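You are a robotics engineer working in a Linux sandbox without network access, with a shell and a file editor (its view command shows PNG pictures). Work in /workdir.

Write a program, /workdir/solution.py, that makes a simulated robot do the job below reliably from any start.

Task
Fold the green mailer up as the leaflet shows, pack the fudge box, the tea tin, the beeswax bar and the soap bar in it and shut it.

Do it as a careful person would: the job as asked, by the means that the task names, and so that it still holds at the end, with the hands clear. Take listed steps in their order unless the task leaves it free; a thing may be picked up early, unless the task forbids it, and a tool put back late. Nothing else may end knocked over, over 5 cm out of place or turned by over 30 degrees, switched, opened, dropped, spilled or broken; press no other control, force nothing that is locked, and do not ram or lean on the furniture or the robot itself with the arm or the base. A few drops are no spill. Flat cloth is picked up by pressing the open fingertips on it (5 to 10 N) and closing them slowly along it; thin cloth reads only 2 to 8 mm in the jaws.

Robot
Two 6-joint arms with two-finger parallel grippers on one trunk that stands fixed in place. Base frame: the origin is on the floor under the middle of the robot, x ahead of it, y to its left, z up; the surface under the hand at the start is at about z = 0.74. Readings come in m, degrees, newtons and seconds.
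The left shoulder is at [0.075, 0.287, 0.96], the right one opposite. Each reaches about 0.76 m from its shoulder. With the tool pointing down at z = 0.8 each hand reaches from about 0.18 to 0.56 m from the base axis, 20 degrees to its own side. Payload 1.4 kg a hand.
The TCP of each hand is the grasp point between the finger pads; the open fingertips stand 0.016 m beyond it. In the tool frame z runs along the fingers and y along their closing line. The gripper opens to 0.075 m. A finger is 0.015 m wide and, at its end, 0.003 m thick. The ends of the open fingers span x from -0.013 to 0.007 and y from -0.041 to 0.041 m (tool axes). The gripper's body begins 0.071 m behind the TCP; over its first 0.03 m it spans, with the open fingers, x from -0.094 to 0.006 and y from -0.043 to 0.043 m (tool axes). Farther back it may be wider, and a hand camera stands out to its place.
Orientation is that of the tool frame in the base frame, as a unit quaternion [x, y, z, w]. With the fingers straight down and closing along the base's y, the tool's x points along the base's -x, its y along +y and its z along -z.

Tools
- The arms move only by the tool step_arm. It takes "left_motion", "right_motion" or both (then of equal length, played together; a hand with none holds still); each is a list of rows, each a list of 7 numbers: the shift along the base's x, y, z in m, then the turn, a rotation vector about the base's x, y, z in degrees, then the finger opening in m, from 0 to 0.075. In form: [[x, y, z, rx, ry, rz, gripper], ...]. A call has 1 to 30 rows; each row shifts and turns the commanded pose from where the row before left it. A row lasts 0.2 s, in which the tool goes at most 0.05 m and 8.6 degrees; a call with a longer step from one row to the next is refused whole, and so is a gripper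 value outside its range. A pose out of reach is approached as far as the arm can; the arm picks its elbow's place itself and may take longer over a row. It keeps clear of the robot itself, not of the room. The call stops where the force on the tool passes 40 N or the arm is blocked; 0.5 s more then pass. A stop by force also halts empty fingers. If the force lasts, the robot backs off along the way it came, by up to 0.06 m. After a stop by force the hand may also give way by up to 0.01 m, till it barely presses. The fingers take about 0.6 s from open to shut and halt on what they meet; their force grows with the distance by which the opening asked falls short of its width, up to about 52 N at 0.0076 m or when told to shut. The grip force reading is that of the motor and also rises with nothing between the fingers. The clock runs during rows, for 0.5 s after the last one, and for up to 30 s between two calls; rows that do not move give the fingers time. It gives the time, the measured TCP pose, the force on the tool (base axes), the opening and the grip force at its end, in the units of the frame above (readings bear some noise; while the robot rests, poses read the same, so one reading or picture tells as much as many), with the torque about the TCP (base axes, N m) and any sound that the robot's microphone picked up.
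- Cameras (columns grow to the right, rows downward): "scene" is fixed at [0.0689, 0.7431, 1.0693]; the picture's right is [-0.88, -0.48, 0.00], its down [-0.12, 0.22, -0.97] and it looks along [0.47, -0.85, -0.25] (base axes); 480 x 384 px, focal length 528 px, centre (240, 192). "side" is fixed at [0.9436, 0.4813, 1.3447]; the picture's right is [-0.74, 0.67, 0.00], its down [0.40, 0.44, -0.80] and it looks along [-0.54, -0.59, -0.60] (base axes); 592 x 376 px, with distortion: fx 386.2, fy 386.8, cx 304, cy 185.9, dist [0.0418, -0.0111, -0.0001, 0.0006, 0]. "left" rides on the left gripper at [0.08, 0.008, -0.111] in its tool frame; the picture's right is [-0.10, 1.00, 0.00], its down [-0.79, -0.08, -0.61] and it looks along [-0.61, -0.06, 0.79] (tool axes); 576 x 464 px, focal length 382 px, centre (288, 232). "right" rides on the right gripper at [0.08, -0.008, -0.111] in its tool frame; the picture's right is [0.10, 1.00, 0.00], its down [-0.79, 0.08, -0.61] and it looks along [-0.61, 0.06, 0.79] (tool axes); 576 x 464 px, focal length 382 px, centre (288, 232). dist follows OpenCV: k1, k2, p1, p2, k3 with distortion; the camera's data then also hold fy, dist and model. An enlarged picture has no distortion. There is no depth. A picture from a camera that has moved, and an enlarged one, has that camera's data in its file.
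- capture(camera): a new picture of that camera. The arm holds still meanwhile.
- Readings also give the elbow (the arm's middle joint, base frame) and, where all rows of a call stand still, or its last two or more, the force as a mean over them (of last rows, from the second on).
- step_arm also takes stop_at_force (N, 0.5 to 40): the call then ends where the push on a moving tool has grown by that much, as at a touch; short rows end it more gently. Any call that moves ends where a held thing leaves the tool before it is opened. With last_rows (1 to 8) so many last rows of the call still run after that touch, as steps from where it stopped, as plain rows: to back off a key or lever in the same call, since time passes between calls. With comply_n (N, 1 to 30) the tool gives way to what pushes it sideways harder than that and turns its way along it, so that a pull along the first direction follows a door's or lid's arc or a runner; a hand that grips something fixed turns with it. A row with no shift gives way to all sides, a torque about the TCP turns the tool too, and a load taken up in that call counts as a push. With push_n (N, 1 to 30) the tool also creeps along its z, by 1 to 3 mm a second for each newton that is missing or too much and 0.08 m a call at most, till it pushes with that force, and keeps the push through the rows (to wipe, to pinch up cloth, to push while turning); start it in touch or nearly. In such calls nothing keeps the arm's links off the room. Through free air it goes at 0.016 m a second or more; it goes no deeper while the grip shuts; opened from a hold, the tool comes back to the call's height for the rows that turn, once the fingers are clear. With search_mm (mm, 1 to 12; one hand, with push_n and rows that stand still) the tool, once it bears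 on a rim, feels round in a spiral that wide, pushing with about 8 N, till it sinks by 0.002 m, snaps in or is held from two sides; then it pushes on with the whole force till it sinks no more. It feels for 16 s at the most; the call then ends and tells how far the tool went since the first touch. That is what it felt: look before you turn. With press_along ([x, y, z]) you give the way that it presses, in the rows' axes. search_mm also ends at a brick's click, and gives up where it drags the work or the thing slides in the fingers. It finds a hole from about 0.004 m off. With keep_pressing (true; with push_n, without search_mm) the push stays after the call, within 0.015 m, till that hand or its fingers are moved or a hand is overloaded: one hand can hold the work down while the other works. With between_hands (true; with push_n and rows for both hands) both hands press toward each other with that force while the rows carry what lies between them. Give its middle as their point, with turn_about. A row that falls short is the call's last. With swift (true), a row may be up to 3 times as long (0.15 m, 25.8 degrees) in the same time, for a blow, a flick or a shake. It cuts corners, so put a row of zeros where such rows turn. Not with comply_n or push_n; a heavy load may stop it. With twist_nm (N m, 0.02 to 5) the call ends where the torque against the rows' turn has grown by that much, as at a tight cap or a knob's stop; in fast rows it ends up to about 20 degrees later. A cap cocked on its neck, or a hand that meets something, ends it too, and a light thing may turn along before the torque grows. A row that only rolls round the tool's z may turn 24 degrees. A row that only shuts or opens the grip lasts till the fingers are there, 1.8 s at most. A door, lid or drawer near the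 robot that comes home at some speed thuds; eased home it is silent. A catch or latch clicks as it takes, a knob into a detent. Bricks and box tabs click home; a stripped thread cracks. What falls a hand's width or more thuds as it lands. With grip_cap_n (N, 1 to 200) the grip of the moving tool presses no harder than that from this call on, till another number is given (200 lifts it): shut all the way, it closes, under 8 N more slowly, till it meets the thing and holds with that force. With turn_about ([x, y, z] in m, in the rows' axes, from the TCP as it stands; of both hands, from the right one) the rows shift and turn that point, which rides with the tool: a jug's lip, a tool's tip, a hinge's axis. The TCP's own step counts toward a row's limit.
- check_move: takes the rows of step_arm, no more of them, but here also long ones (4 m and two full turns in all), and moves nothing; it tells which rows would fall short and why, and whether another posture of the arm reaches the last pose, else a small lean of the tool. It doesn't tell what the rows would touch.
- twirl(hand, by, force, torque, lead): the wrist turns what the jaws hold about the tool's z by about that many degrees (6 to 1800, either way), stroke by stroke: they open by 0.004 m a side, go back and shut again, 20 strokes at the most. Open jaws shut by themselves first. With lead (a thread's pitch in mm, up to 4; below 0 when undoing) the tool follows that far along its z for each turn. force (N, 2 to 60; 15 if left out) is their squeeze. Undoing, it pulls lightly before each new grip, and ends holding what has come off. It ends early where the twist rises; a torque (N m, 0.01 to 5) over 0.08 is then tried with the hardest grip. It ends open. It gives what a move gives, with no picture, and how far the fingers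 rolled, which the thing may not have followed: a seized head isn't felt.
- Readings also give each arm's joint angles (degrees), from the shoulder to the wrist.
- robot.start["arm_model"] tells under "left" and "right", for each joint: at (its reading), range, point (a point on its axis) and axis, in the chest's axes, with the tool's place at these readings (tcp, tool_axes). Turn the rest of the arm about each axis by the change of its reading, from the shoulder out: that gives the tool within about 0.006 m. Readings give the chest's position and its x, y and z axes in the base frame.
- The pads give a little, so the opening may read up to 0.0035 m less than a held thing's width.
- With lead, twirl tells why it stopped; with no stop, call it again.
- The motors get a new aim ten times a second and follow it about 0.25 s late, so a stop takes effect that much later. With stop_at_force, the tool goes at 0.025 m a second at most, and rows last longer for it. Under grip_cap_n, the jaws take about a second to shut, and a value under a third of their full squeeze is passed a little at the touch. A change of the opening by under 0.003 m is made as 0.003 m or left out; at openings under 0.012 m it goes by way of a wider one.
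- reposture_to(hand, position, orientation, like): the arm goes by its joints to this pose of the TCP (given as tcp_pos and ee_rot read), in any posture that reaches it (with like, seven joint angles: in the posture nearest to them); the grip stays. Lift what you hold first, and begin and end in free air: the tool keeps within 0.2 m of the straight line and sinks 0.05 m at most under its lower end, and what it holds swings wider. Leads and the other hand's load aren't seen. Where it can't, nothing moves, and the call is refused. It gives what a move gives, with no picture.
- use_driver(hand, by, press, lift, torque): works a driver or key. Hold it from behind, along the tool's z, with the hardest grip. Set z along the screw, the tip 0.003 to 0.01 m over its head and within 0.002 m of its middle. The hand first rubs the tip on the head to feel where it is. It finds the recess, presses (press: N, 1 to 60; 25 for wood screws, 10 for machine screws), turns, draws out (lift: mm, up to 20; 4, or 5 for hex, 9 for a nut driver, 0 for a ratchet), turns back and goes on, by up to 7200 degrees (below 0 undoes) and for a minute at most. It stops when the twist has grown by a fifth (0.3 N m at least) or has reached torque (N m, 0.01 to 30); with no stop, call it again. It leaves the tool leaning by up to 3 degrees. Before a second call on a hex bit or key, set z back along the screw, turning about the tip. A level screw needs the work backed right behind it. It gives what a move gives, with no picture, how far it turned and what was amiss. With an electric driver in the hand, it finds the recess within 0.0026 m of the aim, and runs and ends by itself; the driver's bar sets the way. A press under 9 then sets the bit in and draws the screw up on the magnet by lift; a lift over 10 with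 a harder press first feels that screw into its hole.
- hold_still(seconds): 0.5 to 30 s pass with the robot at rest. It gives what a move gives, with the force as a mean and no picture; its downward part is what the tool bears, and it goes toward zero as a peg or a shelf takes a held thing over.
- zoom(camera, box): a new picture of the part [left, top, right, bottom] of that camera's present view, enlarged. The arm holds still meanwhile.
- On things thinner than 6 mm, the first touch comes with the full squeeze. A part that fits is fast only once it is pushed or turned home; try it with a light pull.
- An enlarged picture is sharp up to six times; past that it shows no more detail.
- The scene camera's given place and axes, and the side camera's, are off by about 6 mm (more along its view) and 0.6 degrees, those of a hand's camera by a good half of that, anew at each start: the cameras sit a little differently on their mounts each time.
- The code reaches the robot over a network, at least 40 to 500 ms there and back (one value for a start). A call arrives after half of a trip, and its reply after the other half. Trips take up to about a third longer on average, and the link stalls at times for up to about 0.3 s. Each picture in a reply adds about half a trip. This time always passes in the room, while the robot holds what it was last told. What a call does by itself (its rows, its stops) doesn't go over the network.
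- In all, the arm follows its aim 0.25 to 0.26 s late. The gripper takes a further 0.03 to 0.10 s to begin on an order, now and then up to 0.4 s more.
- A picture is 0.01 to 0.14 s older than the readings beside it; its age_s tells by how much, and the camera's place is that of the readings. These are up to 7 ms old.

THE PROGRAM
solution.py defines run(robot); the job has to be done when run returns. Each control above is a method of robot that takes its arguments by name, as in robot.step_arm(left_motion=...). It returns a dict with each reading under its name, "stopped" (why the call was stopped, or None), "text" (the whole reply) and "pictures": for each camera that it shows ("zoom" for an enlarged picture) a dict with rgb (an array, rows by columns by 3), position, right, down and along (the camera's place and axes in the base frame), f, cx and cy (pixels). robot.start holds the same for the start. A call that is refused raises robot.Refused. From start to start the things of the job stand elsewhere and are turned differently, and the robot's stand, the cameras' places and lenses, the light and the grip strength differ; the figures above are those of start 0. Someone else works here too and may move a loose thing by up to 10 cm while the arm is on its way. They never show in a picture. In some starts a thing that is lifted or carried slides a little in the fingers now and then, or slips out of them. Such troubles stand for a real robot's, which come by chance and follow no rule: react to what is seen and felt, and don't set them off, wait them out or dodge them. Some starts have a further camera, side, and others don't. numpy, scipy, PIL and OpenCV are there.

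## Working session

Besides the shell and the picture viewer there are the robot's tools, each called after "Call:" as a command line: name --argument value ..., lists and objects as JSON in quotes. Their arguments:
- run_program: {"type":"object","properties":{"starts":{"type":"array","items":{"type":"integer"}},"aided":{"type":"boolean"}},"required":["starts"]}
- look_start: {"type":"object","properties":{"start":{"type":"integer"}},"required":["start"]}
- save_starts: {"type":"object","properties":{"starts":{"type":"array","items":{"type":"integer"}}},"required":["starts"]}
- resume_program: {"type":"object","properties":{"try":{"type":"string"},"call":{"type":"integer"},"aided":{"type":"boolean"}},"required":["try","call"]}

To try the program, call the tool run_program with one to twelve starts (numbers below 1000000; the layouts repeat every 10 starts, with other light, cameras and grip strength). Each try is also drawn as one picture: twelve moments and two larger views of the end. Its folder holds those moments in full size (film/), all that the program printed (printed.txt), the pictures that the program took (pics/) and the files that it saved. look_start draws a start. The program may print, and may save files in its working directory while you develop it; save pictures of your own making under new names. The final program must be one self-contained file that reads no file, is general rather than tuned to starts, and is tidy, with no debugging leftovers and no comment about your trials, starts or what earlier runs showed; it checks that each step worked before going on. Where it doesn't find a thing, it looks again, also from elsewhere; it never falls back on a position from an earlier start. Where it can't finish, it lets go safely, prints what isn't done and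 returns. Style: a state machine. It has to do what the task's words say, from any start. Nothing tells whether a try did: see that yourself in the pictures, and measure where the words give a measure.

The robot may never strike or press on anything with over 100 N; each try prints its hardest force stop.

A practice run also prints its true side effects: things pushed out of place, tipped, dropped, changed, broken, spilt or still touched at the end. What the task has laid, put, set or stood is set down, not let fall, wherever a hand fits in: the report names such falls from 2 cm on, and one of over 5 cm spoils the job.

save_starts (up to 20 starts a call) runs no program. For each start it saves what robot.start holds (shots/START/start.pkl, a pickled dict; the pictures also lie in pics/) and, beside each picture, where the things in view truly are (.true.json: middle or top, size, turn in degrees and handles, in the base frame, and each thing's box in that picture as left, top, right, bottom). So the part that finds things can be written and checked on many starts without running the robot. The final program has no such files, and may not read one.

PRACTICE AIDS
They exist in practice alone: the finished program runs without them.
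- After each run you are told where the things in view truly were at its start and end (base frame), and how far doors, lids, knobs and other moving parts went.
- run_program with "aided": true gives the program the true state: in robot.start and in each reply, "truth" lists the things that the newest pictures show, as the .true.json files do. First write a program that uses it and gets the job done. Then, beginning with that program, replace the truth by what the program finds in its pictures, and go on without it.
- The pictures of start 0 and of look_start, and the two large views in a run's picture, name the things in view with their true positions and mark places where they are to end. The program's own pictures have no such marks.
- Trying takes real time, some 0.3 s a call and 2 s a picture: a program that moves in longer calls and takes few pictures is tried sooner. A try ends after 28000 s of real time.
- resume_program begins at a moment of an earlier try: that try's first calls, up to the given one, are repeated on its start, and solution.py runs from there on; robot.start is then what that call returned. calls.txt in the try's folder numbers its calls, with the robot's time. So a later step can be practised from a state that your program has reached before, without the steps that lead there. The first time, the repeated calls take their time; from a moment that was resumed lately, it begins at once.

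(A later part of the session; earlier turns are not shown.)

```bash
cd /workdir; cat dev/j_lid.py dev/l_job.py
```

```text
# ---------------------------------------------------------------- the lid

class Closer(Folder):
    def tuck_pinch(self, arm, tuck, lid, grip, down=0.0, most=0):
        mailer = self.mailer.rocked(0).bent({"lid": lid, "tuck": tuck})
        flap, moment = mailer.flap("tuck"), resistance("tuck", tuck, most) / 2 * (down > 0)
        frame = flap @ Frame((-arm.side * 0.062, 0.036, 0), turn(X, -90) @ aim(90 - 90 * arm.side, 55))
        return loaded(frame, grip, mailer.frame.axes @ vec(0, max(moment - 0.1, 0) / 0.13, -down), [(flap, moment)])

    def start_tuck(self):
        """Pinch the tuck flap and bend it forward, pressing down the lid so that the box stays put."""
        rig, arms, lid = self.rig, self.rig.arms.values(), self.mailer.angles["lid"]
        rig.pinch({arm: self.tuck_pinch(arm, 0, lid, 0.04) for arm in arms}, 0.02, 0.035, 0)
        for way in ([(8, 4), (20, 7)], [(35, 8), (50, 9)], [(70, 10)], [(85, 11)], [(98, 12)]):
            rig.move({arm: [self.tuck_pinch(arm, tuck, -3, SHUT, down) for tuck, down in way] for arm in arms}, 0.08, rest=2)
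        rig.move({arm: [self.tuck_pinch(arm, tuck, -1, SHUT, down, 98) for tuck, down in ((80, 8), (65, 4), (52, 0.1))] for arm in arms}, 0.08, rest=2)
        self.mailer = self.mailer.bent({"lid": 0, "tuck": 52})
        self.drop_ears()

    def straddling(self, name, angle, along, reach, bank, heading, lean, off=0.0, clear=0.0, force=0.0, down=0.0):
        """One fingertip on a lid flap's outer face, the other behind the lid."""
        mailer = self.mailer.rocked(0).bent({name: angle})
        flap, flush = mailer.flap(name), mailer.flap(name, 0)
        axes, push = flush.axes @ turn(X, -90 - bank), force * flap.axes[:, 2]
        tip = flap @ vec(along * MM, reach * MM, -CARD / 2 - off * MM)
        gap = max((flush.inverse() @ tip)[2] + CARD / 2 + clear * MM, 0) / np.cos(np.radians(bank))
        frame = Frame(tip - gap / 2 * (flush.axes @ turn(X, -bank))[:, 2], axes @ aim(heading, lean))
        return Stop(frame, gap, push - down * Z, np.cross(tip - frame.origin, push))

    def wing_pinch(self, arm, angle, grip=SHUT):
        mailer = self.mailer.rocked(0).bent({arm.name + " wing": angle})
        return Stop(mailer.flap(arm.name + " wing") @ Frame((0.06, 0.033, 0), turn(X, -90) @ aim(0, -22)), grip)

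    def start_wings(self, most=92):
        """Pinch both wings and turn them forward."""
        rig, arms, rest = self.rig, self.rig.arms.values(), springback(most)

        def turned(arm, angle, before=0):
            flap = self.mailer.rocked(0).flap(arm.name + " wing", angle)
            return loaded(self.wing_pinch(arm, angle).frame, SHUT, -1.5 * Z, [(flap, resistance("wing", angle, before))])

        rig.pinch({arm: self.wing_pinch(arm, self.mailer.angles[arm.name + " wing"], 0.04) for arm in arms}, rise=0)
        for angles in ((10, 30), (45, 60), (76, most)):
            rig.move({arm: [turned(arm, angle) for angle in angles] for arm in arms}, 0.1, rest=2)
        rig.move({arm: [turned(arm, angle, most) for angle in (76, 60, rest)] for arm in arms}, 0.1, rest=2)
        self.mailer = self.mailer.bent({arm.name + " wing": rest for arm in arms})
        rig.move({arm: self.wing_pinch(arm, rest, 0.03) for arm in arms}, 0.05, rest=3)
        rig.move({arm: withdrawn(self.wing_pinch(arm, rest, 0.03), 0.07) for arm in arms}, 0.12, rest=0)

    def finish_wings(self, most=156):
        """Push both wings inward at once, and squeeze them toward the lid so that they spring back to square."""
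        rig, arms = self.rig, self.rig.arms.values()

        def at(*poses):
            return {arm: [self.straddling(arm.name + " wing", angle, 72, reach, bank, 180, 35, *rest)
                          for angle, reach, bank, *rest in poses] for arm in arms}

        now = min(self.mailer.angles[arm.name + " wing"] for arm in arms)
        rig.travel({arm: way[0] for arm, way in at((now, 75, 8, 30, 8)).items()})
        rig.move(at((now, 40, 13, 10, 8)), 0.1, rest=2)
        rig.settle(*arms, within=0.003)
        for poses in ([(now, 42, 15, 1, 8), (65, 42, 18, 2, 6, 1)], [(82, 42, 20, 2, 5, 2)], [(100, 42, 20, 2, 3, 3)],
                      [(120, 43, 18, 1, 0, 2)], [(140, 45, 12, 0, 0, 1)], [(most, 46, 3, 0, -1)]):
            rig.move(at(*poses), 0.06, rest=2)
        rig.move(at((140, 45, 12, 0, 2), (115, 43, 18, 2, 4), (90, 42, 18, 4, 6), (85, 42, 14, 14, 8)), 0.08)
        rig.move(at((85, 42, 8, 55, 8)), 0.12, rest=0)
        self.mailer = self.mailer.bent({arm.name + " wing": springback(most) for arm in arms})

    def corner(self, lid, tuck=115, bank=28, off=0.0, clear=0.0, down=2.5):
        """The fingers astride the crease between the lid and the tuck flap."""
        self.mailer = self.mailer.bent({"lid": lid})
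        return self.straddling("tuck", tuck, 20, 30, bank, 180, np.interp(lid, [5, 30], [52, 42]), off, clear, 0, down)

    def squeeze_tuck(self):
        """Push the tuck flap down and squeeze it, while the other hand holds an upright lid by its wing.

        The flap is bent no further than needed, since it is its spring that keeps the lid shut.
        """
        rig, arm, other = self.rig, self.rig.right, self.rig.left
        lid, tuck, wing = (self.mailer.angles[name] for name in ("lid", "tuck", "left wing"))
        prop, more = self.wing_pinch(other, wing, 0.04), 0
        if lid < 25:
            rig.pinch({other: prop}, rise=0)
        rig.travel({arm: raised(self.corner(lid, tuck, 12, 14, 8, 0), 0.03)})
        rig.move({arm: self.corner(lid, tuck, 15, 13, 8, 0)}, 0.1, rest=2)
        rig.settle(arm, within=0.002)
        rig.move({arm: self.corner(lid, tuck, 16, 0, 8, 0.5)}, 0.06)
        for angle, bank, clear, down in ((68, 18, 8, 3), (85, 20, 6, 4.5), (98, 22, 3, 5), (108, 24, 1, 4.5), (115, 26, 0, 4)):
            rig.move({arm: self.corner(lid, max(angle, tuck), bank, 0, clear, down + more)}, 0.06, rest=2)
            more += np.clip((arm.tip.origin - arm.goal.origin)[2] / 0.004, -2, 2)
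        if lid < 25:
            rig.move({other: Stop(prop.frame, 0.018)}, rest=3)
            rig.move({other: withdrawn(Stop(prop.frame), 0.07)}, 0.12, rest=0)
            rig.travel({other: self.lookout(other)})

    def shut_lid(self):
        """Swing the lid by its squeezed corner till the flaps are in the box, and press it home."""
        rig, arm = self.rig, self.rig.right
        self.squeeze_tuck()
        slips = rig.slips
        for angles in ((8,), (20, 30), (40, 50), (58,), (65,), (71,)):
            if angles[0] > self.mailer.angles["lid"]:
                rig.move({arm: [self.corner(angle) for angle in angles]}, 0.06, rest=2)
            if rig.slips > slips and angles[0] < 65:
                raise Trouble("the tuck flap has slipped from the fingers")
        if (arm.tip.origin - arm.goal.origin)[2] > 0.012:
            raise Trouble("a flap has caught on a wall")
        rig.move({arm: [self.on_lid(73, 45, 0.04, 4), self.on_lid(74, 65, 0.04, 4), self.on_lid(75, 78, 0.03, 4)]}, 0.06, rest=2)
        self.press_home()

    def on_lid(self, lid, bank, gap, down):
        """One fingertip on the lid near its front edge."""
        mailer = self.mailer.rocked(0).bent({"lid": lid, "tuck": 95})
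        flush = mailer.flap("tuck", 0)
        axes, tip = flush.axes @ turn(X, -90 - bank), flush @ vec(0.02, -0.027, -CARD / 2)
        return Stop(Frame(tip + gap / 2 * (flush.axes @ turn(X, -bank))[:, 2], axes @ aim(180, 42)), gap, -down * Z)

    def press_home(self):
        rig, arm = self.rig, self.rig.right
        for lid, down in ((80, 5), (85, 7), (90, 12), (90, 18)):
            rig.move({arm: self.on_lid(lid, lid + 6, 0.014, down)}, 0.05, rest=2)
        clear = self.on_lid(86, 92, 0.014, 0)
        rig.move({arm: [self.on_lid(90, 96, 0.014, 0), clear]}, 0.05, rest=2)
        rig.move({arm: raised(clear, 0.08)}, 0.1, rest=0)
        self.mailer = self.mailer.bent({"lid": 90, "tuck": 90})

    def press_lid(self):
        """Press down a lid whose flaps are in the box already."""
        over = self.on_lid(75, 81, 0.014, 0)
        self.rig.travel({self.rig.right: raised(over, 0.05)})
        self.rig.move({self.rig.right: over}, 0.08)
        self.press_home()


# ---------------------------------------------------------------- the job

EARS = [f"{hand} {wall} ear" for hand in ("right", "left") for wall in ("back", "front")]
WALLS, SIDE_WALLS, WINGS = ["front", "back"], ["right outer", "left outer"], ["left wing", "right wing"]
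DOUBTS = {"start_front": WALLS, "raise_front": WALLS, "raise_back": WALLS, "fold_ears": EARS,
          "roll_sides": SIDE_WALLS + WALLS, "pack": [], "start_tuck": ["tuck"],
          "start_wings": WINGS, "finish_wings": WINGS, "shut_lid": ["lid", "tuck"]}
PATIENCE = {"clear_table": 24, "place_blank": 26, "fold_ears": 8, "roll_sides": 10, "pack": 20}


class Job:
    """The state machine. A state looks whether its aim is met and names the next one; if not, it works and stays."""

    def __init__(self, robot):
        rig = self.rig = Rig(robot)
        self.survey, self.shover, self.packer, self.folder = Survey(rig), Shover(rig), Packer(rig), Closer(rig)
        self.state, self.visits, self.shaken = "wake", Counter(), False

    @property
    def angles(self):
        return self.folder.mailer.angles

    def run(self):
        while self.state != "done" and self.visits[self.state] < PATIENCE.get(self.state, 5):
            self.visits[self.state] += 1
            self.step()
        if self.state != "done":
            with suppress(Trouble, self.rig.robot.Refused):
                self.let_go()
            print(f"Not done: gave up at '{self.state.replace('_', ' ')}'; that step and all later ones remain.")

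    def step(self):
        try:
            if self.shaken:
                self.recover()
            self.state = getattr(self, self.state)()
        except (Trouble, self.rig.robot.Refused) as trouble:
            print(f"{self.state.replace('_', ' ')}: {trouble}")
            self.shaken = True

    def let_go(self):
        self.packer.give_up_hold()
        self.rig.back_off()
        self.wake()

    def recover(self):
        """After trouble: let go safely, stand back and look at the mailer anew."""
        self.let_go()
        if self.state in DOUBTS:
            self.folder.observe(DOUBTS[self.state], (*SIDE, "scene"), rocking=self.state in ("start_front", "raise_front"))
        self.shaken = False

    def square_up(self, place):
        """Bring the mailer back before the robot if it has strayed; tells whether it had."""
        miss = self.folder.mailer.frame.minus(place)
        if abs(miss[0]) < 0.011 and abs(miss[1]) < 0.02 and abs(miss[5]) < 0.08:
            return False
        self.folder.stand_back()
        self.folder.square_up(place)
        self.folder.survey()
        return True

    def look_at_blank(self):
        """Find the flat blank in the scene camera's and both hands' pictures."""
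        rig, arms = self.rig, self.rig.arms.values()
        self.folder.stand_back()
        views = {"scene": rig.watch("scene")} | {arm.name: rig.look(arm) for arm in arms}
        for name, view in views.items():
            if not self.survey.count(name):
                view.spread = np.repeat([0.02, 0.06] if name in SIDE else [0.01, 0.012], 3)
        rough, _ = search_blank(views.values())
        mailer, shares, _ = fit(list(views.values()), rough, (0.03, 0.03, 1e-6, 1e-6, 1e-6, 0.2), scales=(45,) + COARSE)
        self.folder.confirm_sight(max(shares) > 0.4)
        self.folder.mailer = mailer
        return views

    def wake(self):
        self.folder.stand_back()
        for arm in self.rig.arms.values():
            self.rig.resume(arm, 0)
        return "calibrate"

    def calibrate(self):
        if min(map(self.survey.count, SIDE)) >= 4:
            return "find_goods"
        views = self.look_at_blank()
        self.survey.begin(self.folder.mailer)
        for name, view in views.items():
            self.survey.add(name, view)
        self.survey.solve()
        self.survey.tour(SURVEY_POSES[:5])
        self.folder.mailer = self.survey.solve()
        return "calibrate"

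    def find_goods(self):
        missing = [good for good in self.packer.goods if not good.frame]
        if not missing:
            return "clear_table"
        self.packer.scan(missing)
        return "find_goods"

    def clear_table(self):
        packer = self.packer
        missing = [good for good in packer.goods if not good.frame]
        if missing:
            packer.scan(missing)
            return "clear_table"
        astray = [good for good in packer.goods if not packer.is_parked(good)]
        if not astray:
            return "place_blank"
        packer.park(min(astray, key=lambda good: good.frame.origin[0]))
        return "clear_table"

    def place_blank(self):
        self.look_at_blank()
        frame = self.folder.mailer.frame
        miss = frame.minus(WORKPLACE.shifted(0.008 * X))
        if np.linalg.norm(miss[:2]) < 0.015 and abs(miss[5]) < 0.06:
            return "recalibrate"
        obstacles = [flat(good.frame.origin) for good in self.packer.goods]
        self.shover.shove(frame, self.shover.plan(frame, WORKPLACE.shifted(0.008 * X), obstacles))
        return "place_blank"

    def recalibrate(self):
        self.survey.begin(self.folder.mailer)
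        self.survey.add("scene", self.rig.watch("scene", self.folder.mailer.corners()))
        self.survey.tour(SURVEY_POSES[4:])
        self.folder.mailer = self.survey.solve()
        return "start_front"

    def start_front(self):
        if self.angles["front"] > 50:
            return "raise_front"
        if np.linalg.norm(self.folder.mailer.rocked(0).frame.minus(WORKPLACE) * [1, 1, 0, 0, 0, 0.2]) > 0.045:
            return "place_blank"
        self.folder.start_front()
        self.folder.survey(("front", "back"), rocking=True)
        return "start_front"

    def raise_front(self):
        if self.angles["front"] > 80:
            return "raise_back"
        self.folder.raise_front()
        self.folder.survey(("front", "back"), rocking=True)
        return "raise_front"

    def raise_back(self):
        if self.angles["back"] > 68:
            return "fold_ears"
        self.square_up(NEAR_PLACE)
        self.folder.raise_back()
        self.folder.survey(("back",))
        return "raise_back"

    def fold_ears(self):
        open_ears = [name for name in EARS if self.angles[name] < 68]
        if not open_ears:
            return "roll_sides"
        hand = open_ears[0].split()[0]
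        self.square_up(WORKPLACE)
        self.folder.fold_ears(self.rig.arms[hand], [name.split()[1] for name in open_ears if hand in name])
        self.folder.survey([name for name in EARS if hand in name])
        return "fold_ears"

    def roll_sides(self):
        loose = [name for name in SIDE_WALLS if name not in self.folder.locked]
        if not loose:
            return "pack"
        self.square_up(ROLL_PLACE)
        self.folder.roll_side(self.rig.arms[loose[0].split()[0]])
        self.folder.survey((loose[0], *WALLS))
        return "roll_sides"

    def pack(self):
        packer = self.packer
        self.square_up(LID_PLACE)
        packer.inspect(self.folder.survey(), self.folder.mailer)
        mailer = self.folder.mailer
        askew = [good for good in packer.goods if good.packed and good.frame and good.nudges < 2 and packer.is_askew(good, mailer)]
        waiting = [good for good in packer.goods if not good.packed]
        if askew:
            packer.nudge(askew[0], mailer)
        elif not waiting:
            return "start_tuck"
        elif not waiting[0].frame:
            packer.scan(waiting[:1])
        elif packer.can_pack(waiting[0]):
            packer.pack(waiting[0], mailer)
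        else:
            packer.park(waiting[0])
        return "pack"

    def start_tuck(self):
        if self.angles["tuck"] > 40:
            return "start_wings"
        self.square_up(LID_PLACE)
        self.folder.start_tuck()
        self.folder.survey(("tuck",), cameras=(*SIDE, "scene"))
        return "start_tuck"

    def start_wings(self):
        if min(self.angles[hand + " wing"] for hand in SIDE) > 35:
            return "finish_wings"
        self.square_up(LID_PLACE)
        self.folder.start_wings()
        self.folder.survey(("left wing", "right wing"))
        return "start_wings"

    def finish_wings(self):
        if min(self.angles[hand + " wing"] for hand in SIDE) > 76:
            return "shut_lid"
        self.square_up(LID_PLACE)
        self.folder.finish_wings()
        self.folder.survey(("left wing", "right wing"))
        return "finish_wings"

    def shut_lid(self):
        if self.angles["lid"] > 85:
            return "done"
        if self.angles["lid"] > 63:
            self.folder.press_lid()
        else:
            if self.angles["lid"] < 25:
                self.square_up(LID_PLACE)
            self.folder.shut_lid()
        self.folder.survey(("lid", "tuck"), cameras=(*SIDE, "scene"))
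        return "shut_lid"


def run(robot):
    Job(robot).run()
```

```bash
cd /workdir; cat lb lv; ls runs/103_start64 | head; ls runs | tail -8
```

```text
#!/bin/sh
# very brief log: states, troubles, jumps
for d in $(ls -d /workdir/runs/$1*); do echo "# $(basename $d)"; grep -v '^  \[[0-9]*\] \.\|stops so far\|^ see\|^ loc\|^ put\|^ tour\|blank [0-9]\|click, click' $d/log.txt | sed 's/  */ /g; s/^== //; s/ @/@/' | cut -c1-${2:-130} | awk '{ if ($0 ~ /^[a-z_]*@[0-9]*$/) { split($0,a,"@"); if (a[1]==last) printf ",%s", a[2]; else printf " %s", $0; last=a[1]; nl=1 } else { if (nl) print ""; print; nl=0; last="" } } END {print ""}'; done
#!/bin/sh
# full log between two calls: lv pattern from to [width]
d=$(ls -d /workdir/runs/$1* | tail -1); awk -v a=$2 -v b=$3 '{ if (match($0,/[\[@][0-9]+[\] ]/) && RSTART<22 && $0 !~ /^ (loc|put|scan|see)/) n=substr($0,RSTART+1,RLENGTH-2)+0; if (n>=a && n<=b) print }' $d/log.txt | sed 's/  */ /g; s/\[ /[/g' | cut -c1-${4:-220}
c_0.pkl
c_104.pkl
c_118.pkl
c_136.pkl
c_147.pkl
c_157.pkl
c_166.pkl
c_172.pkl
c_195.pkl
c_232.pkl
100_start52
100_start53
101_start53
102_start53
103_start64
103_start65
103_start66
103_start69
```

```bash
cd /workdir; ./lb 103 200 | uniq
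```

```text
# 103_start64
 wake@0 calibrate@3
 [7] blank [431 -8] -111 | 433 -10 741 -111.0 
 calibrate@37 find_goods@37
 scan bees [ 402 -330] -2 e[2 3] 1; tea [484 397] -68 e[-2 5] 0; soap [ 680 -420] 9 e[0 2] 0; fudg [351 248] -53 e[-5 2] -0;
 find_goods@52 clear_table@52,71
 [79] stopped in row 3 (right hand): the held thing left the tool (reset) [0.4, 0.4, 0.3] [0.3, 0.0, -0.1]
!! clear table: the beeswax bar is not in the fingers
 clear_table@80
 scan bees [ 397 -330] 0 e[1 2] 1;
 clear_table@104,118,136 place_blank@136
 [140] blank [430 -6] -111 | 433 -10 741 -111.0 
 place_blank@147
 [151] blank [402 -13] -100 | 404 -16 742 -100.0 
 place_blank@157
 [162] blank [386 -17] -93 | 388 -20 742 -93.0 
 place_blank@166
 [172] blank [388 -7] -91 | 390 -11 742 -91.0 
 recalibrate@172 start_front@195,232 raise_front@232,248 raise_back@248,272 fold_ears@272,300,330 roll_sides@330,352
 [366] JUMP green mailer 20 -1
 [371] JUMP green mailer 19 -1
 roll_sides@381
!! roll sides: the arm stopped short: stopped in row 14 (left hand): the 
 roll_sides@405 pack@418,458,478,512,532 start_tuck@535,552 start_wings@552,567 finish_wings@567,583 shut_lid@583,621
END fudg [-58 -12 11] t0; tea [ 3 -16 11] t0; bees [ 6 45 10] t0; soap [67 1 11] t0; {'front': 89, 'LfE': 90, 'RfE': 90, 'Louter': 90, 'Ltop': 90, 'Linner': 90, 'Router': 90, 'Rtop': 88, 'back': 91, '

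# 103_start65
 wake@0 calibrate@3
 [7] blank [414 11] -103 | 413 2 741 -103.0 
 calibrate@33 find_goods@33
 scan bees [ 319 -257] 77 e[5 8] -0; tea [501 478] -34 e[ 5 12] 0; soap [ 378 -352] 9 e[6 5] 0; fudg [517 304] 42 e[ 5 12] 1;
 find_goods@49 clear_table@49
 [51] JUMP beeswax bar 77 -1 hover
!! clear table: the beeswax bar is not where it was
 clear_table@52
 scan bees [ 311 -333] 77 e[6 8] 1;
 clear_table@76
!! clear table: a finger has landed on the beeswax bar
 clear_table@82,103,117,134 place_blank@134
 [138] blank [416 12] -103 | 413 2 741 -103.0 
 place_blank@142
 [146] blank [389 1] -91 | 386 -9 742 -92.0 
 recalibrate@146 start_front@170,212 raise_front@212,230 raise_back@230,253 fold_ears@253,279,306 roll_sides@306,325
 [337] JUMP green mailer 28 -1
 [339] stopped in row 8 (right hand): the held thing left the tool (reset) [0.2, 0.2, -0.1] [0.4, 0.7, 0.0]
 [347] JUMP green mailer 20 0
 roll_sides@356
 [379] JUMP green mailer 26 1
 roll_sides@387 pack@387,405,425,453,472 start_tuck@475,493 start_wings@493,510 finish_wings@510,537 shut_lid@537,578
END fudg [-58 -13 11] t0; tea [ 6 -16 11] t0; bees [ 7 41 10] t0; soap [60 -9 19] t14; {'Rtop': 88, 'Router': 90, 'Rinner': 91, 'RfE': 90, 'RbE': 90, 'LfE': 90, 'front': 89, 'back': 91, 'Rwing': 89, '

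# 103_start66
 wake@0 calibrate@3
 [7] blank [464 -89] -24 | 464 -91 741 -24.0 
!! calibrate: something is in the way of a hand
 calibrate@19
 [31] blank [462 -89] -24 | 464 -91 741 -24.0 
 calibrate@66 find_goods@66
 scan bees [ 444 -432] -9 e[-4 3] 1; tea [331 160] -57 e[-4 4] -1; soap [ 566 -412] -42 e[-5 -2] -0; fudg [480 292] -92 e[-5 6] -1;
 find_goods@83 clear_table@83,97,117 place_blank@117
 [121] blank [457 -89] -24 | 464 -91 741 -24.0 
 place_blank@128
 [132] blank [391 -14] -44 | 398 -15 742 -43.0 
 place_blank@139
 [143] blank [401 -14] -48 | 408 -16 742 -48.0 
 place_blank@147
 [152] blank [381 24] -57 | 387 22 742 -57.0 
 place_blank@160
 [164] blank [386 -19] -69 | 392 -21 742 -69.0 
 place_blank@169
 [174] blank [388 -42] -77 | 394 -45 742 -77.0 
 place_blank@178
 [182] blank [383 16] -83 | 388 14 742 -83.0 
 place_blank@188
 [193] blank [388 10] -87 | 393 8 742 -87.0 
 recalibrate@193
!! recalibrate: something is in the way of a hand
 recalibrate@210
!! recalibrate: something is in the way of a hand
 recalibrate@235
!! recalibrate: something is in the way of a hand
 recalibrate@257 start_front@294
 [317] stopped in row 5 (right hand): the held thing left the tool (reset) [-1.2, 0.5, 2.0] [-0.3, -0.2, 1.2]
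 start_front@335 raise_front@335,354 raise_back@354,382 fold_ears@382,413,442 roll_sides@442,463
 [476] JUMP green mailer 28 0
 [481] JUMP green mailer 18 -1
 roll_sides@490
!! roll sides: the arm stopped short: stopped in row 14 (left hand): the 
 roll_sides@511 pack@524,556,576,610,625,647 start_tuck@650
 [660] JUMP green mailer 29 0
 [660] stopped in row 5 (left hand): the arm was blocked (reset) [-0.5, 1.6, 2.7] [0.8, 1.5, 2.9]
!! start tuck: the arm stopped short: stopped in row 5 (left hand): the a
 start_tuck@660
 [664] stopped in row 2 (left hand): the arm was blocked (reset) [-0.7, 0.3, 1.4] [-0.4, 0.2, 0.9]
 start_wings@672,702 finish_wings@702,719 shut_lid@719
 [739] JUMP green mailer 28 -8
!! shut lid: a flap has caught on a wall
 shut_lid@743
 [770] right hand out of reach, approached as far as the arm can: row 2 (row 2: the arm would meet the robot's body; short by 0.004 m and 1.0 degrees)
!! shut lid: the arm stopped short: out of reach
 shut_lid@770
STOPPED at shut_lid

# 103_start69
 wake@0 calibrate@3
 [7] blank [431 52] 146 | 428 58 741 146.0 
 calibrate@34 find_goods@34
 scan bees [ 434 -288] 75 e[ 5 -6] -1; tea [554 432] 77 e[10 -5] -0; soap [ 545 -241] 55 e[ 5 -8] -0; fudg [343 339] 81 e[ 5 -3] -0;
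 find_goods@50 clear_table@50,71,88,110 place_blank@110
 [115] blank [431 51] 146 | 428 58 741 146.0 
 place_blank@121
 [126] blank [429 134] 161 | 426 141 742 161.0 
 place_blank@130
 [135] blank [415 16] 174 | 412 22 742 174.0 
 place_blank@140
 [145] blank [405 88] -173 | 402 95 742 -173.0 
 place_blank@150
 [154] blank [422 -25] -163 | 420 -19 742 -163.0 
 place_blank@158
 [164] blank [443 -13] -146 | 441 -7 742 -146.0 
 place_blank@168
 [172] blank [386 -69] -127 | 383 -64 742 -127.0 
 place_blank@178
 [183] blank [375 -90] -122 | 372 -84 742 -121.0 
 place_blank@187
 [192] blank [380 -32] -104 | 377 -26 742 -104.0 
 place_blank@196
 [200] blank [389 36] -97 | 385 42 742 -96.0 
 place_blank@204
 [210] blank [386 5] -92 | 382 11 742 -92.0 
 recalibrate@210 start_front@234
 [254] stopped in row 5 (right hand): the held thing left the tool (reset) [-0.6, 0.1, 1.1] [-0.4, 0.3, 0.3]
 start_front@273 raise_front@273,292 raise_back@292,318 fold_ears@318,350,376 roll_sides@376,396
 [408] JUMP green mailer 26 -1
 [410] stopped in row 3 (right hand): the held thing left the tool (reset) [0.1, -0.4, 1.0] [-1.8, -0.7, 2.2]
 [418] JUMP green mailer 19 0
 roll_sides@428
 [450] JUMP green mailer 23 1
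 roll_sides@458 pack@458,477,502,530,567,585 start_tuck@589,608
!! start tuck: the left hand has not got the card
 start_tuck@612
!! start tuck: the left hand has not got the card
STOPPED at start_tuck
```

```bash
cd /workdir; cat dev/k_pack.py
```

```text
# ---------------------------------------------------------------- handling the goods

GOODS_GRIP = 10
GRIP_DEPTH = 0.009
# Where the left hand looks over the table from: x, y, heading and lean.
SCAN = [(0.31, 0.2, 0, 10), (0.42, 0.33, 0, 14), (0.33, 0.42, 65, 0), (0.31, 0.36, 0, -12), (0.33, 0.27, -70, 6)]


def touching(frame):
    """The frame of slanted shut fingertips whose lowest corner is level with `frame`."""
    return frame.shifted(np.abs(frame.axes[2, :2]) @ (0.006, 0.003) * Z)


class Packer:
    """The hands' work on the goods."""

    def __init__(self, rig):
        self.rig, self.goods, self.scans = rig, list_goods(), 0
        self.bare = self.holding = None
        self.hand = 1

    def scan(self, goods):
        """Look over the whole table, each time from a little elsewhere, for goods and for bare places."""
        rig, arms, views = self.rig, self.rig.arms.values(), []
        shift, self.scans = (0, 1, -1)[self.scans % 3], self.scans + 1
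        for x, y, heading, lean in SCAN:
            rig.travel({arm: Stop(Frame((x, arm.side * (y + 0.02 * shift), HIGH), aim(arm.side * (heading + 15 * shift), lean)), SHUT)
                        for arm in arms}, rest=3)
            views += [rig.look(arm) for arm in arms]
        self.bare = bare_table(views)
        for good in sorted(goods, key=lambda good: not good.solid):
            good.frame = good.sight(views, self.goods)
        for good in self.goods:
            if good.frame and not good.packed:
                self.bare |= self.distances(good.frame) < np.linalg.norm(good.size) / 2 + 0.012

    @staticmethod
    def distances(frame):
        return np.linalg.norm((table_grid(CELL) - frame.origin)[..., :2], axis=-1)

    def room(self, good):
        """For each cell of the table's grid, how far it is from anything but the table and this good."""
        free = self.bare.copy()
        for other in self.goods:
            if other is not good and other.frame:
                free &= self.distances(other.frame) > 0.045
        return cv2.distanceTransform(np.uint8(free), cv2.DIST_L2, 5) * CELL

    def arm_for(self, good):
        return self.rig.left if good.frame.origin[1] > 0 else self.rig.right

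    def grips(self, good, leans, banks=(0,)):
        """The grips that the arm can take, the best first: the good's frame (of its two ways round), lean and bank."""
        arm, options = self.arm_for(good), []
        for frame, lean, bank in product((good.frame, good.frame @ Frame(axes=turn(Z, 180))), leans, banks):
            tip = frame @ good.hold(lean, bank)
            comfort = min(arm.comfort(tip), arm.comfort(tip.shifted(0.05 * Z)), 8)
            if comfort > 3:
                options.append((0.03 * abs(lean - 15) + 0.3 * abs(bank) - comfort, (frame, lean, bank)))
        return [grip for _, grip in sorted(options, key=lambda option: option[0])]

    def can_pack(self, good):
        return bool(self.grips(good, [good.lean]))

    def is_parked(self, good):
        """Whether it lies clear of the folding, and so that it can be taken for packing."""
        return abs(good.frame.origin[1]) > 0.375 and self.can_pack(good)

    def parking_place(self, good, lean):
        """A free place at the side where a good that is held at `lean` can be put; None if there is none."""
        arm, grid, room = self.arm_for(good), table_grid(CELL)[::3, ::3], self.room(good)[::3, ::3]
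        ahead, aside = grid[..., 0], grid[..., 1] * arm.side
        merit = np.minimum(room, 0.075) - 0.15 * np.hypot(ahead - 0.36, 2 * (aside - 0.44))
        usable = (room > (0.045 if self.scans < 3 else 0.03)) & (aside > 0.385) & (aside < 0.53) & (ahead > 0.335) & (ahead < 0.6)
        for point, heading in product(grid[usable][np.argsort(-merit[usable])], (0, 20, -20)):
            frame = Frame(vec(*point[:2], TABLE), turn(Z, azimuth(point - arm.points[0]) + arm.side * heading))
            if arm.comfort(frame @ good.hold(lean)) > 5 and arm.comfort(frame @ good.hold(good.lean)) > 8:
                return frame
        return None

    def look_again(self, arm, good):
        """Find a good in the picture of a hand that is over it; tells whether it lies about where it was."""
        view, before = self.rig.look(arm), good.frame
        view.balance(before.origin)
        frame, clarity = good.locate(view, before, 0.02, 30)
        good.frame = frame if clarity > 0.4 * CLEARLY else good.sight([view], self.goods)
        if good.frame is None:
            raise Trouble(f"the {good.name} is not where it was")
        step = good.frame.minus(before)
        return np.linalg.norm(step[:3]) < 0.015 and abs(step[5]) < 0.25

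    def hover(self, arm, good, spot):
        """Bring a hand near a spot on a good and look; it rises again if the good is no longer there."""
        near = withdrawn(spot, 0.05)
        self.rig.travel({arm: raised(near, 0.04)})
        self.rig.move({arm: near}, 0.15, rest=3)
        if self.look_again(arm, good):
            return True
        self.rig.move({arm: raised(near, 0.04)}, rest=0)
        return False

    def pick(self, good, grip):
        """Take a good off the table; tells whether that could be done from where it lies now."""
        rig, arm, opening = self.rig, self.arm_for(good), min(good.size[1] + 0.022, OPEN)
        good.frame, lean, bank = grip
        spot = Stop(good.frame @ good.hold(lean, bank), OPEN)
        if not self.hover(arm, good, spot):
            return False
        spot = Stop(good.frame @ good.hold(lean, bank), opening)
        rig.move({arm: withdrawn(spot, 0.022)}, 0.1, rest=2)
        rig.settle(arm, within=0.0015)
        rig.move({arm: spot}, 0.06, rest=2)
        if arm.tip.origin[2] > spot.frame.origin[2] + 0.005:
            raise Trouble(f"a finger has landed on the {good.name}")
        rig.move({arm: Stop(spot.frame, SHUT)}, rest=6, grip_cap_n=GOODS_GRIP)
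        self.holding = good, arm, good.hold(lean).shifted((good.frame.inverse() @ arm.tip.origin) * X)
        self.check_grip()
        rig.move({arm: raised(Stop(spot.frame), 0.03)}, 0.08)
        self.check_grip()
        return True

    def check_grip(self):
        good, arm, _ = self.holding
        if abs(arm.gap - good.size[1]) > 0.006:
            raise Trouble(f"the {good.name} is not in the fingers")

    def put(self, frame, slide=0.0):
        good, arm, hold = self.holding
        rig, spot = self.rig, Stop(frame @ hold)
        rig.move({arm: raised(spot, 0.024)}, 0.12, rest=2)
        rig.settle(arm, within=0.0015)
        self.check_grip()
        rig.move({arm: [spot, Stop(spot.frame, None, -1.5 * Z)]}, 0.06, rest=2)
        if np.any(slide):
            frame, spot = frame.shifted(slide), Stop(spot.frame.shifted(slide))
            rig.move({arm: spot}, 0.04, rest=2)
        free = Stop(spot.frame, good.size[1] + 0.007)
        rig.move({arm: free}, rest=4)
        good.frame, self.holding = frame, None
        rig.move({arm: [withdrawn(free, 0.016), raised(withdrawn(free, 0.016), 0.07)]}, 0.12, rest=0, grip_cap_n=200)

    def give_up_hold(self):
        """Set down a good that is still in the fingers; one that has left them has to be looked for."""
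        if self.holding:
            good, arm, hold = self.holding
            place, good.frame = good.frame, None
            if abs(arm.gap - good.size[1]) < 0.006:
                self.rig.move({arm: raised(Stop(arm.goal), max(TABLE + 0.1 - arm.goal.origin[2], 0))})
                self.rig.travel({arm: raised(Stop(place @ hold), 0.09)})
                self.rig.resume(arm, 0)
                self.put(place)
            self.holding = None

    def park(self, good):
        """Move a good out of the way, or else to where that can be done."""
        if self.parking_place(good, good.lean) is None:
            return self.scan([])
        for grip in self.grips(good, range(-10, 45, 9), (0, -8, 8))[:8]:
            place = self.parking_place(good, grip[1])
            if place:
                if self.pick(good, grip):
                    _, arm, hold = self.holding
                    self.rig.travel({arm: raised(Stop(place @ hold), 0.035)})
                    self.put(place)
                return
        self.draw_in(good)

    def drag(self, arm, on_top, start, end, force):
        """From just above a good: press the shut fingertips on it and slide it; `on_top` gives their frame for a point."""
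        pull = force * (unit((end - start) * (X + Y)) / 3 - Z)
        way = [Stop(on_top(point), SHUT, pull) for point in np.linspace(start, end, 5)]
        self.rig.move({arm: [Stop(on_top(start), SHUT, -force * Z)] + way}, 0.06)
        last = Stop(on_top(end), SHUT)
        self.rig.move({arm: [last, raised(last, 0.01)]}, 0.1, rest=0)
        return last

    def draw_in(self, good):
        """Slide a good that cannot be gripped where it lies toward the arm's easy reach."""
        rig, arm, room, grid = self.rig, self.arm_for(good), self.room(good), table_grid(CELL)

        def on_top(point, heading):
            return touching(arm.outreach(Frame(vec(*point[:2], TABLE + good.size[2]), aim(heading))))

        heading = min(azimuth(good.frame.origin - arm.points[0]) + vec(0, 50, -50, 95, -95),
                      key=lambda heading: on_top(good.frame.origin, heading).axes[2, 2])
        if self.hover(arm, good, Stop(on_top(good.frame.origin, heading), SHUT)):
            start, reach = good.frame.origin, np.linalg.norm((grid - arm.points[0])[..., :2], axis=-1)
            merit = (np.minimum(room, 0.06) - 0.25 * self.distances(good.frame) - np.maximum(reach - 0.46, 0)
                     - np.maximum(0.36 - grid[..., 0], 0) - (self.distances(good.frame) < 0.03))
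            end = vec(*grid.reshape(-1, 3)[np.argmax(merit), :2], TABLE)
            rig.move({arm: Stop(on_top(start, heading).shifted(0.01 * Z))}, 0.1, rest=2)
            rig.settle(arm, within=0.003)
            last = self.drag(arm, partial(on_top, heading=heading), start, end, 6)
            rig.move({arm: withdrawn(last, 0.09)}, 0.1, rest=3)
            good.frame = good.frame.shifted(end - start)
            self.look_again(arm, good)

    def slot(self, mailer, good, banked=False):
        """Where a good is set down in the mailer; `banked` as it is held for that."""
        x, y, heading, bank = good.slot * vec(self.hand, 1, self.hand, self.hand * banked)
        lift = CARD + good.size[1] / 2 * np.sin(np.radians(abs(bank)))
        return mailer.rocked(0).frame @ Frame((x * MM, y * MM, lift), turn(Z, 90 + heading) @ turn(X, bank))

    def pack(self, good, mailer):
        """Carry a good over the side wall and lay it in its slot."""
        if not any(other.packed for other in self.goods):
            self.hand = -self.arm_for(good).side
        if self.pick(good, self.grips(good, [good.lean])[0]):
            rig, (_, arm, hold), slot = self.rig, self.holding, self.slot(mailer, good, banked=True)
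            beside = Stop(Frame(mailer.frame @ vec(-arm.side * 0.2, -0.02, 0.04), slot.axes) @ hold)
            rig.travel({arm: beside})
            self.check_grip()
            rig.move({arm: [raised(beside, 0.045), raised(Stop(slot @ hold), 0.08)]}, 0.12, rest=0)
            self.put(slot, good.slide * mailer.frame.axes[:, 1])
            good.packed = True

    def inspect(self, views, mailer):
        """Look into the open mailer for the goods that are not known to lie on the table."""
        plan = FloorPlan(views, mailer.frame)
        goods = [good for good in self.goods if good.frame and np.linalg.norm(good.frame.origin - mailer.frame.origin) < 0.1]
        goods += [good for good in self.goods if not good.frame]
        guesses = {good: good.frame for good in goods}
        for good in goods * 3:
            good.frame = plan.find(good, guesses[good], [other for other in goods if other is not good and other.frame])
        for good in goods:
            good.packed = good.frame is not None

    def berth(self, mailer, good):
        return self.slot(mailer, good).origin + good.slide * mailer.frame.axes[:, 1]

    def is_askew(self, good, mailer):
        """Whether a packed good lies where the lid's flaps or the next goods have to go."""
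        x, y, _ = (mailer.frame.inverse() @ good.corners(good.frame)).T
        crowding = np.linalg.norm(good.frame.origin - self.berth(mailer, good)) > 0.013 and not all(other.packed for other in self.goods)
        return np.abs(x).max() > 0.093 or y.min() < -0.053 or crowding

    def nudge(self, good, mailer):
        """Slide a packed good to where it belongs; the fingertips feel for its top."""
        rig, start = self.rig, good.frame.origin + good.size[2] * Z
        arm = rig.left if (mailer.frame.inverse() @ start)[0] < 0 else rig.right
        way, good.nudges = (self.berth(mailer, good) - good.frame.origin) * (X + Y), good.nudges + 1

        def on_top(point):
            return touching(Frame(point, turn(Z, mailer.frame.yaw) @ aim(90, 27)))

        over = Stop(on_top(mailer.frame @ vec(-arm.side * 0.06, -0.01, 0.1)), SHUT)
        rig.travel({arm: over})
        rig.move({arm: [Stop(on_top(start + height * Z)) for height in (0.06, 0.03)]}, 0.12, rest=2)
        rig.settle(arm, within=0.002)
        for height in np.arange(0.018, -0.007, -0.006):
            rig.move({arm: Stop(on_top(start + height * Z))}, 0.04, rest=2)
            short = (arm.tip.origin - arm.goal.origin)[2]
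            if short > 0.004:
                break
        start = start + (height + short) * Z
        last = self.drag(arm, on_top, start, start + way + 0.003 * unit(way), 4)
        rig.move({arm: [raised(last, 0.06), over]}, 0.15, rest=0)
```

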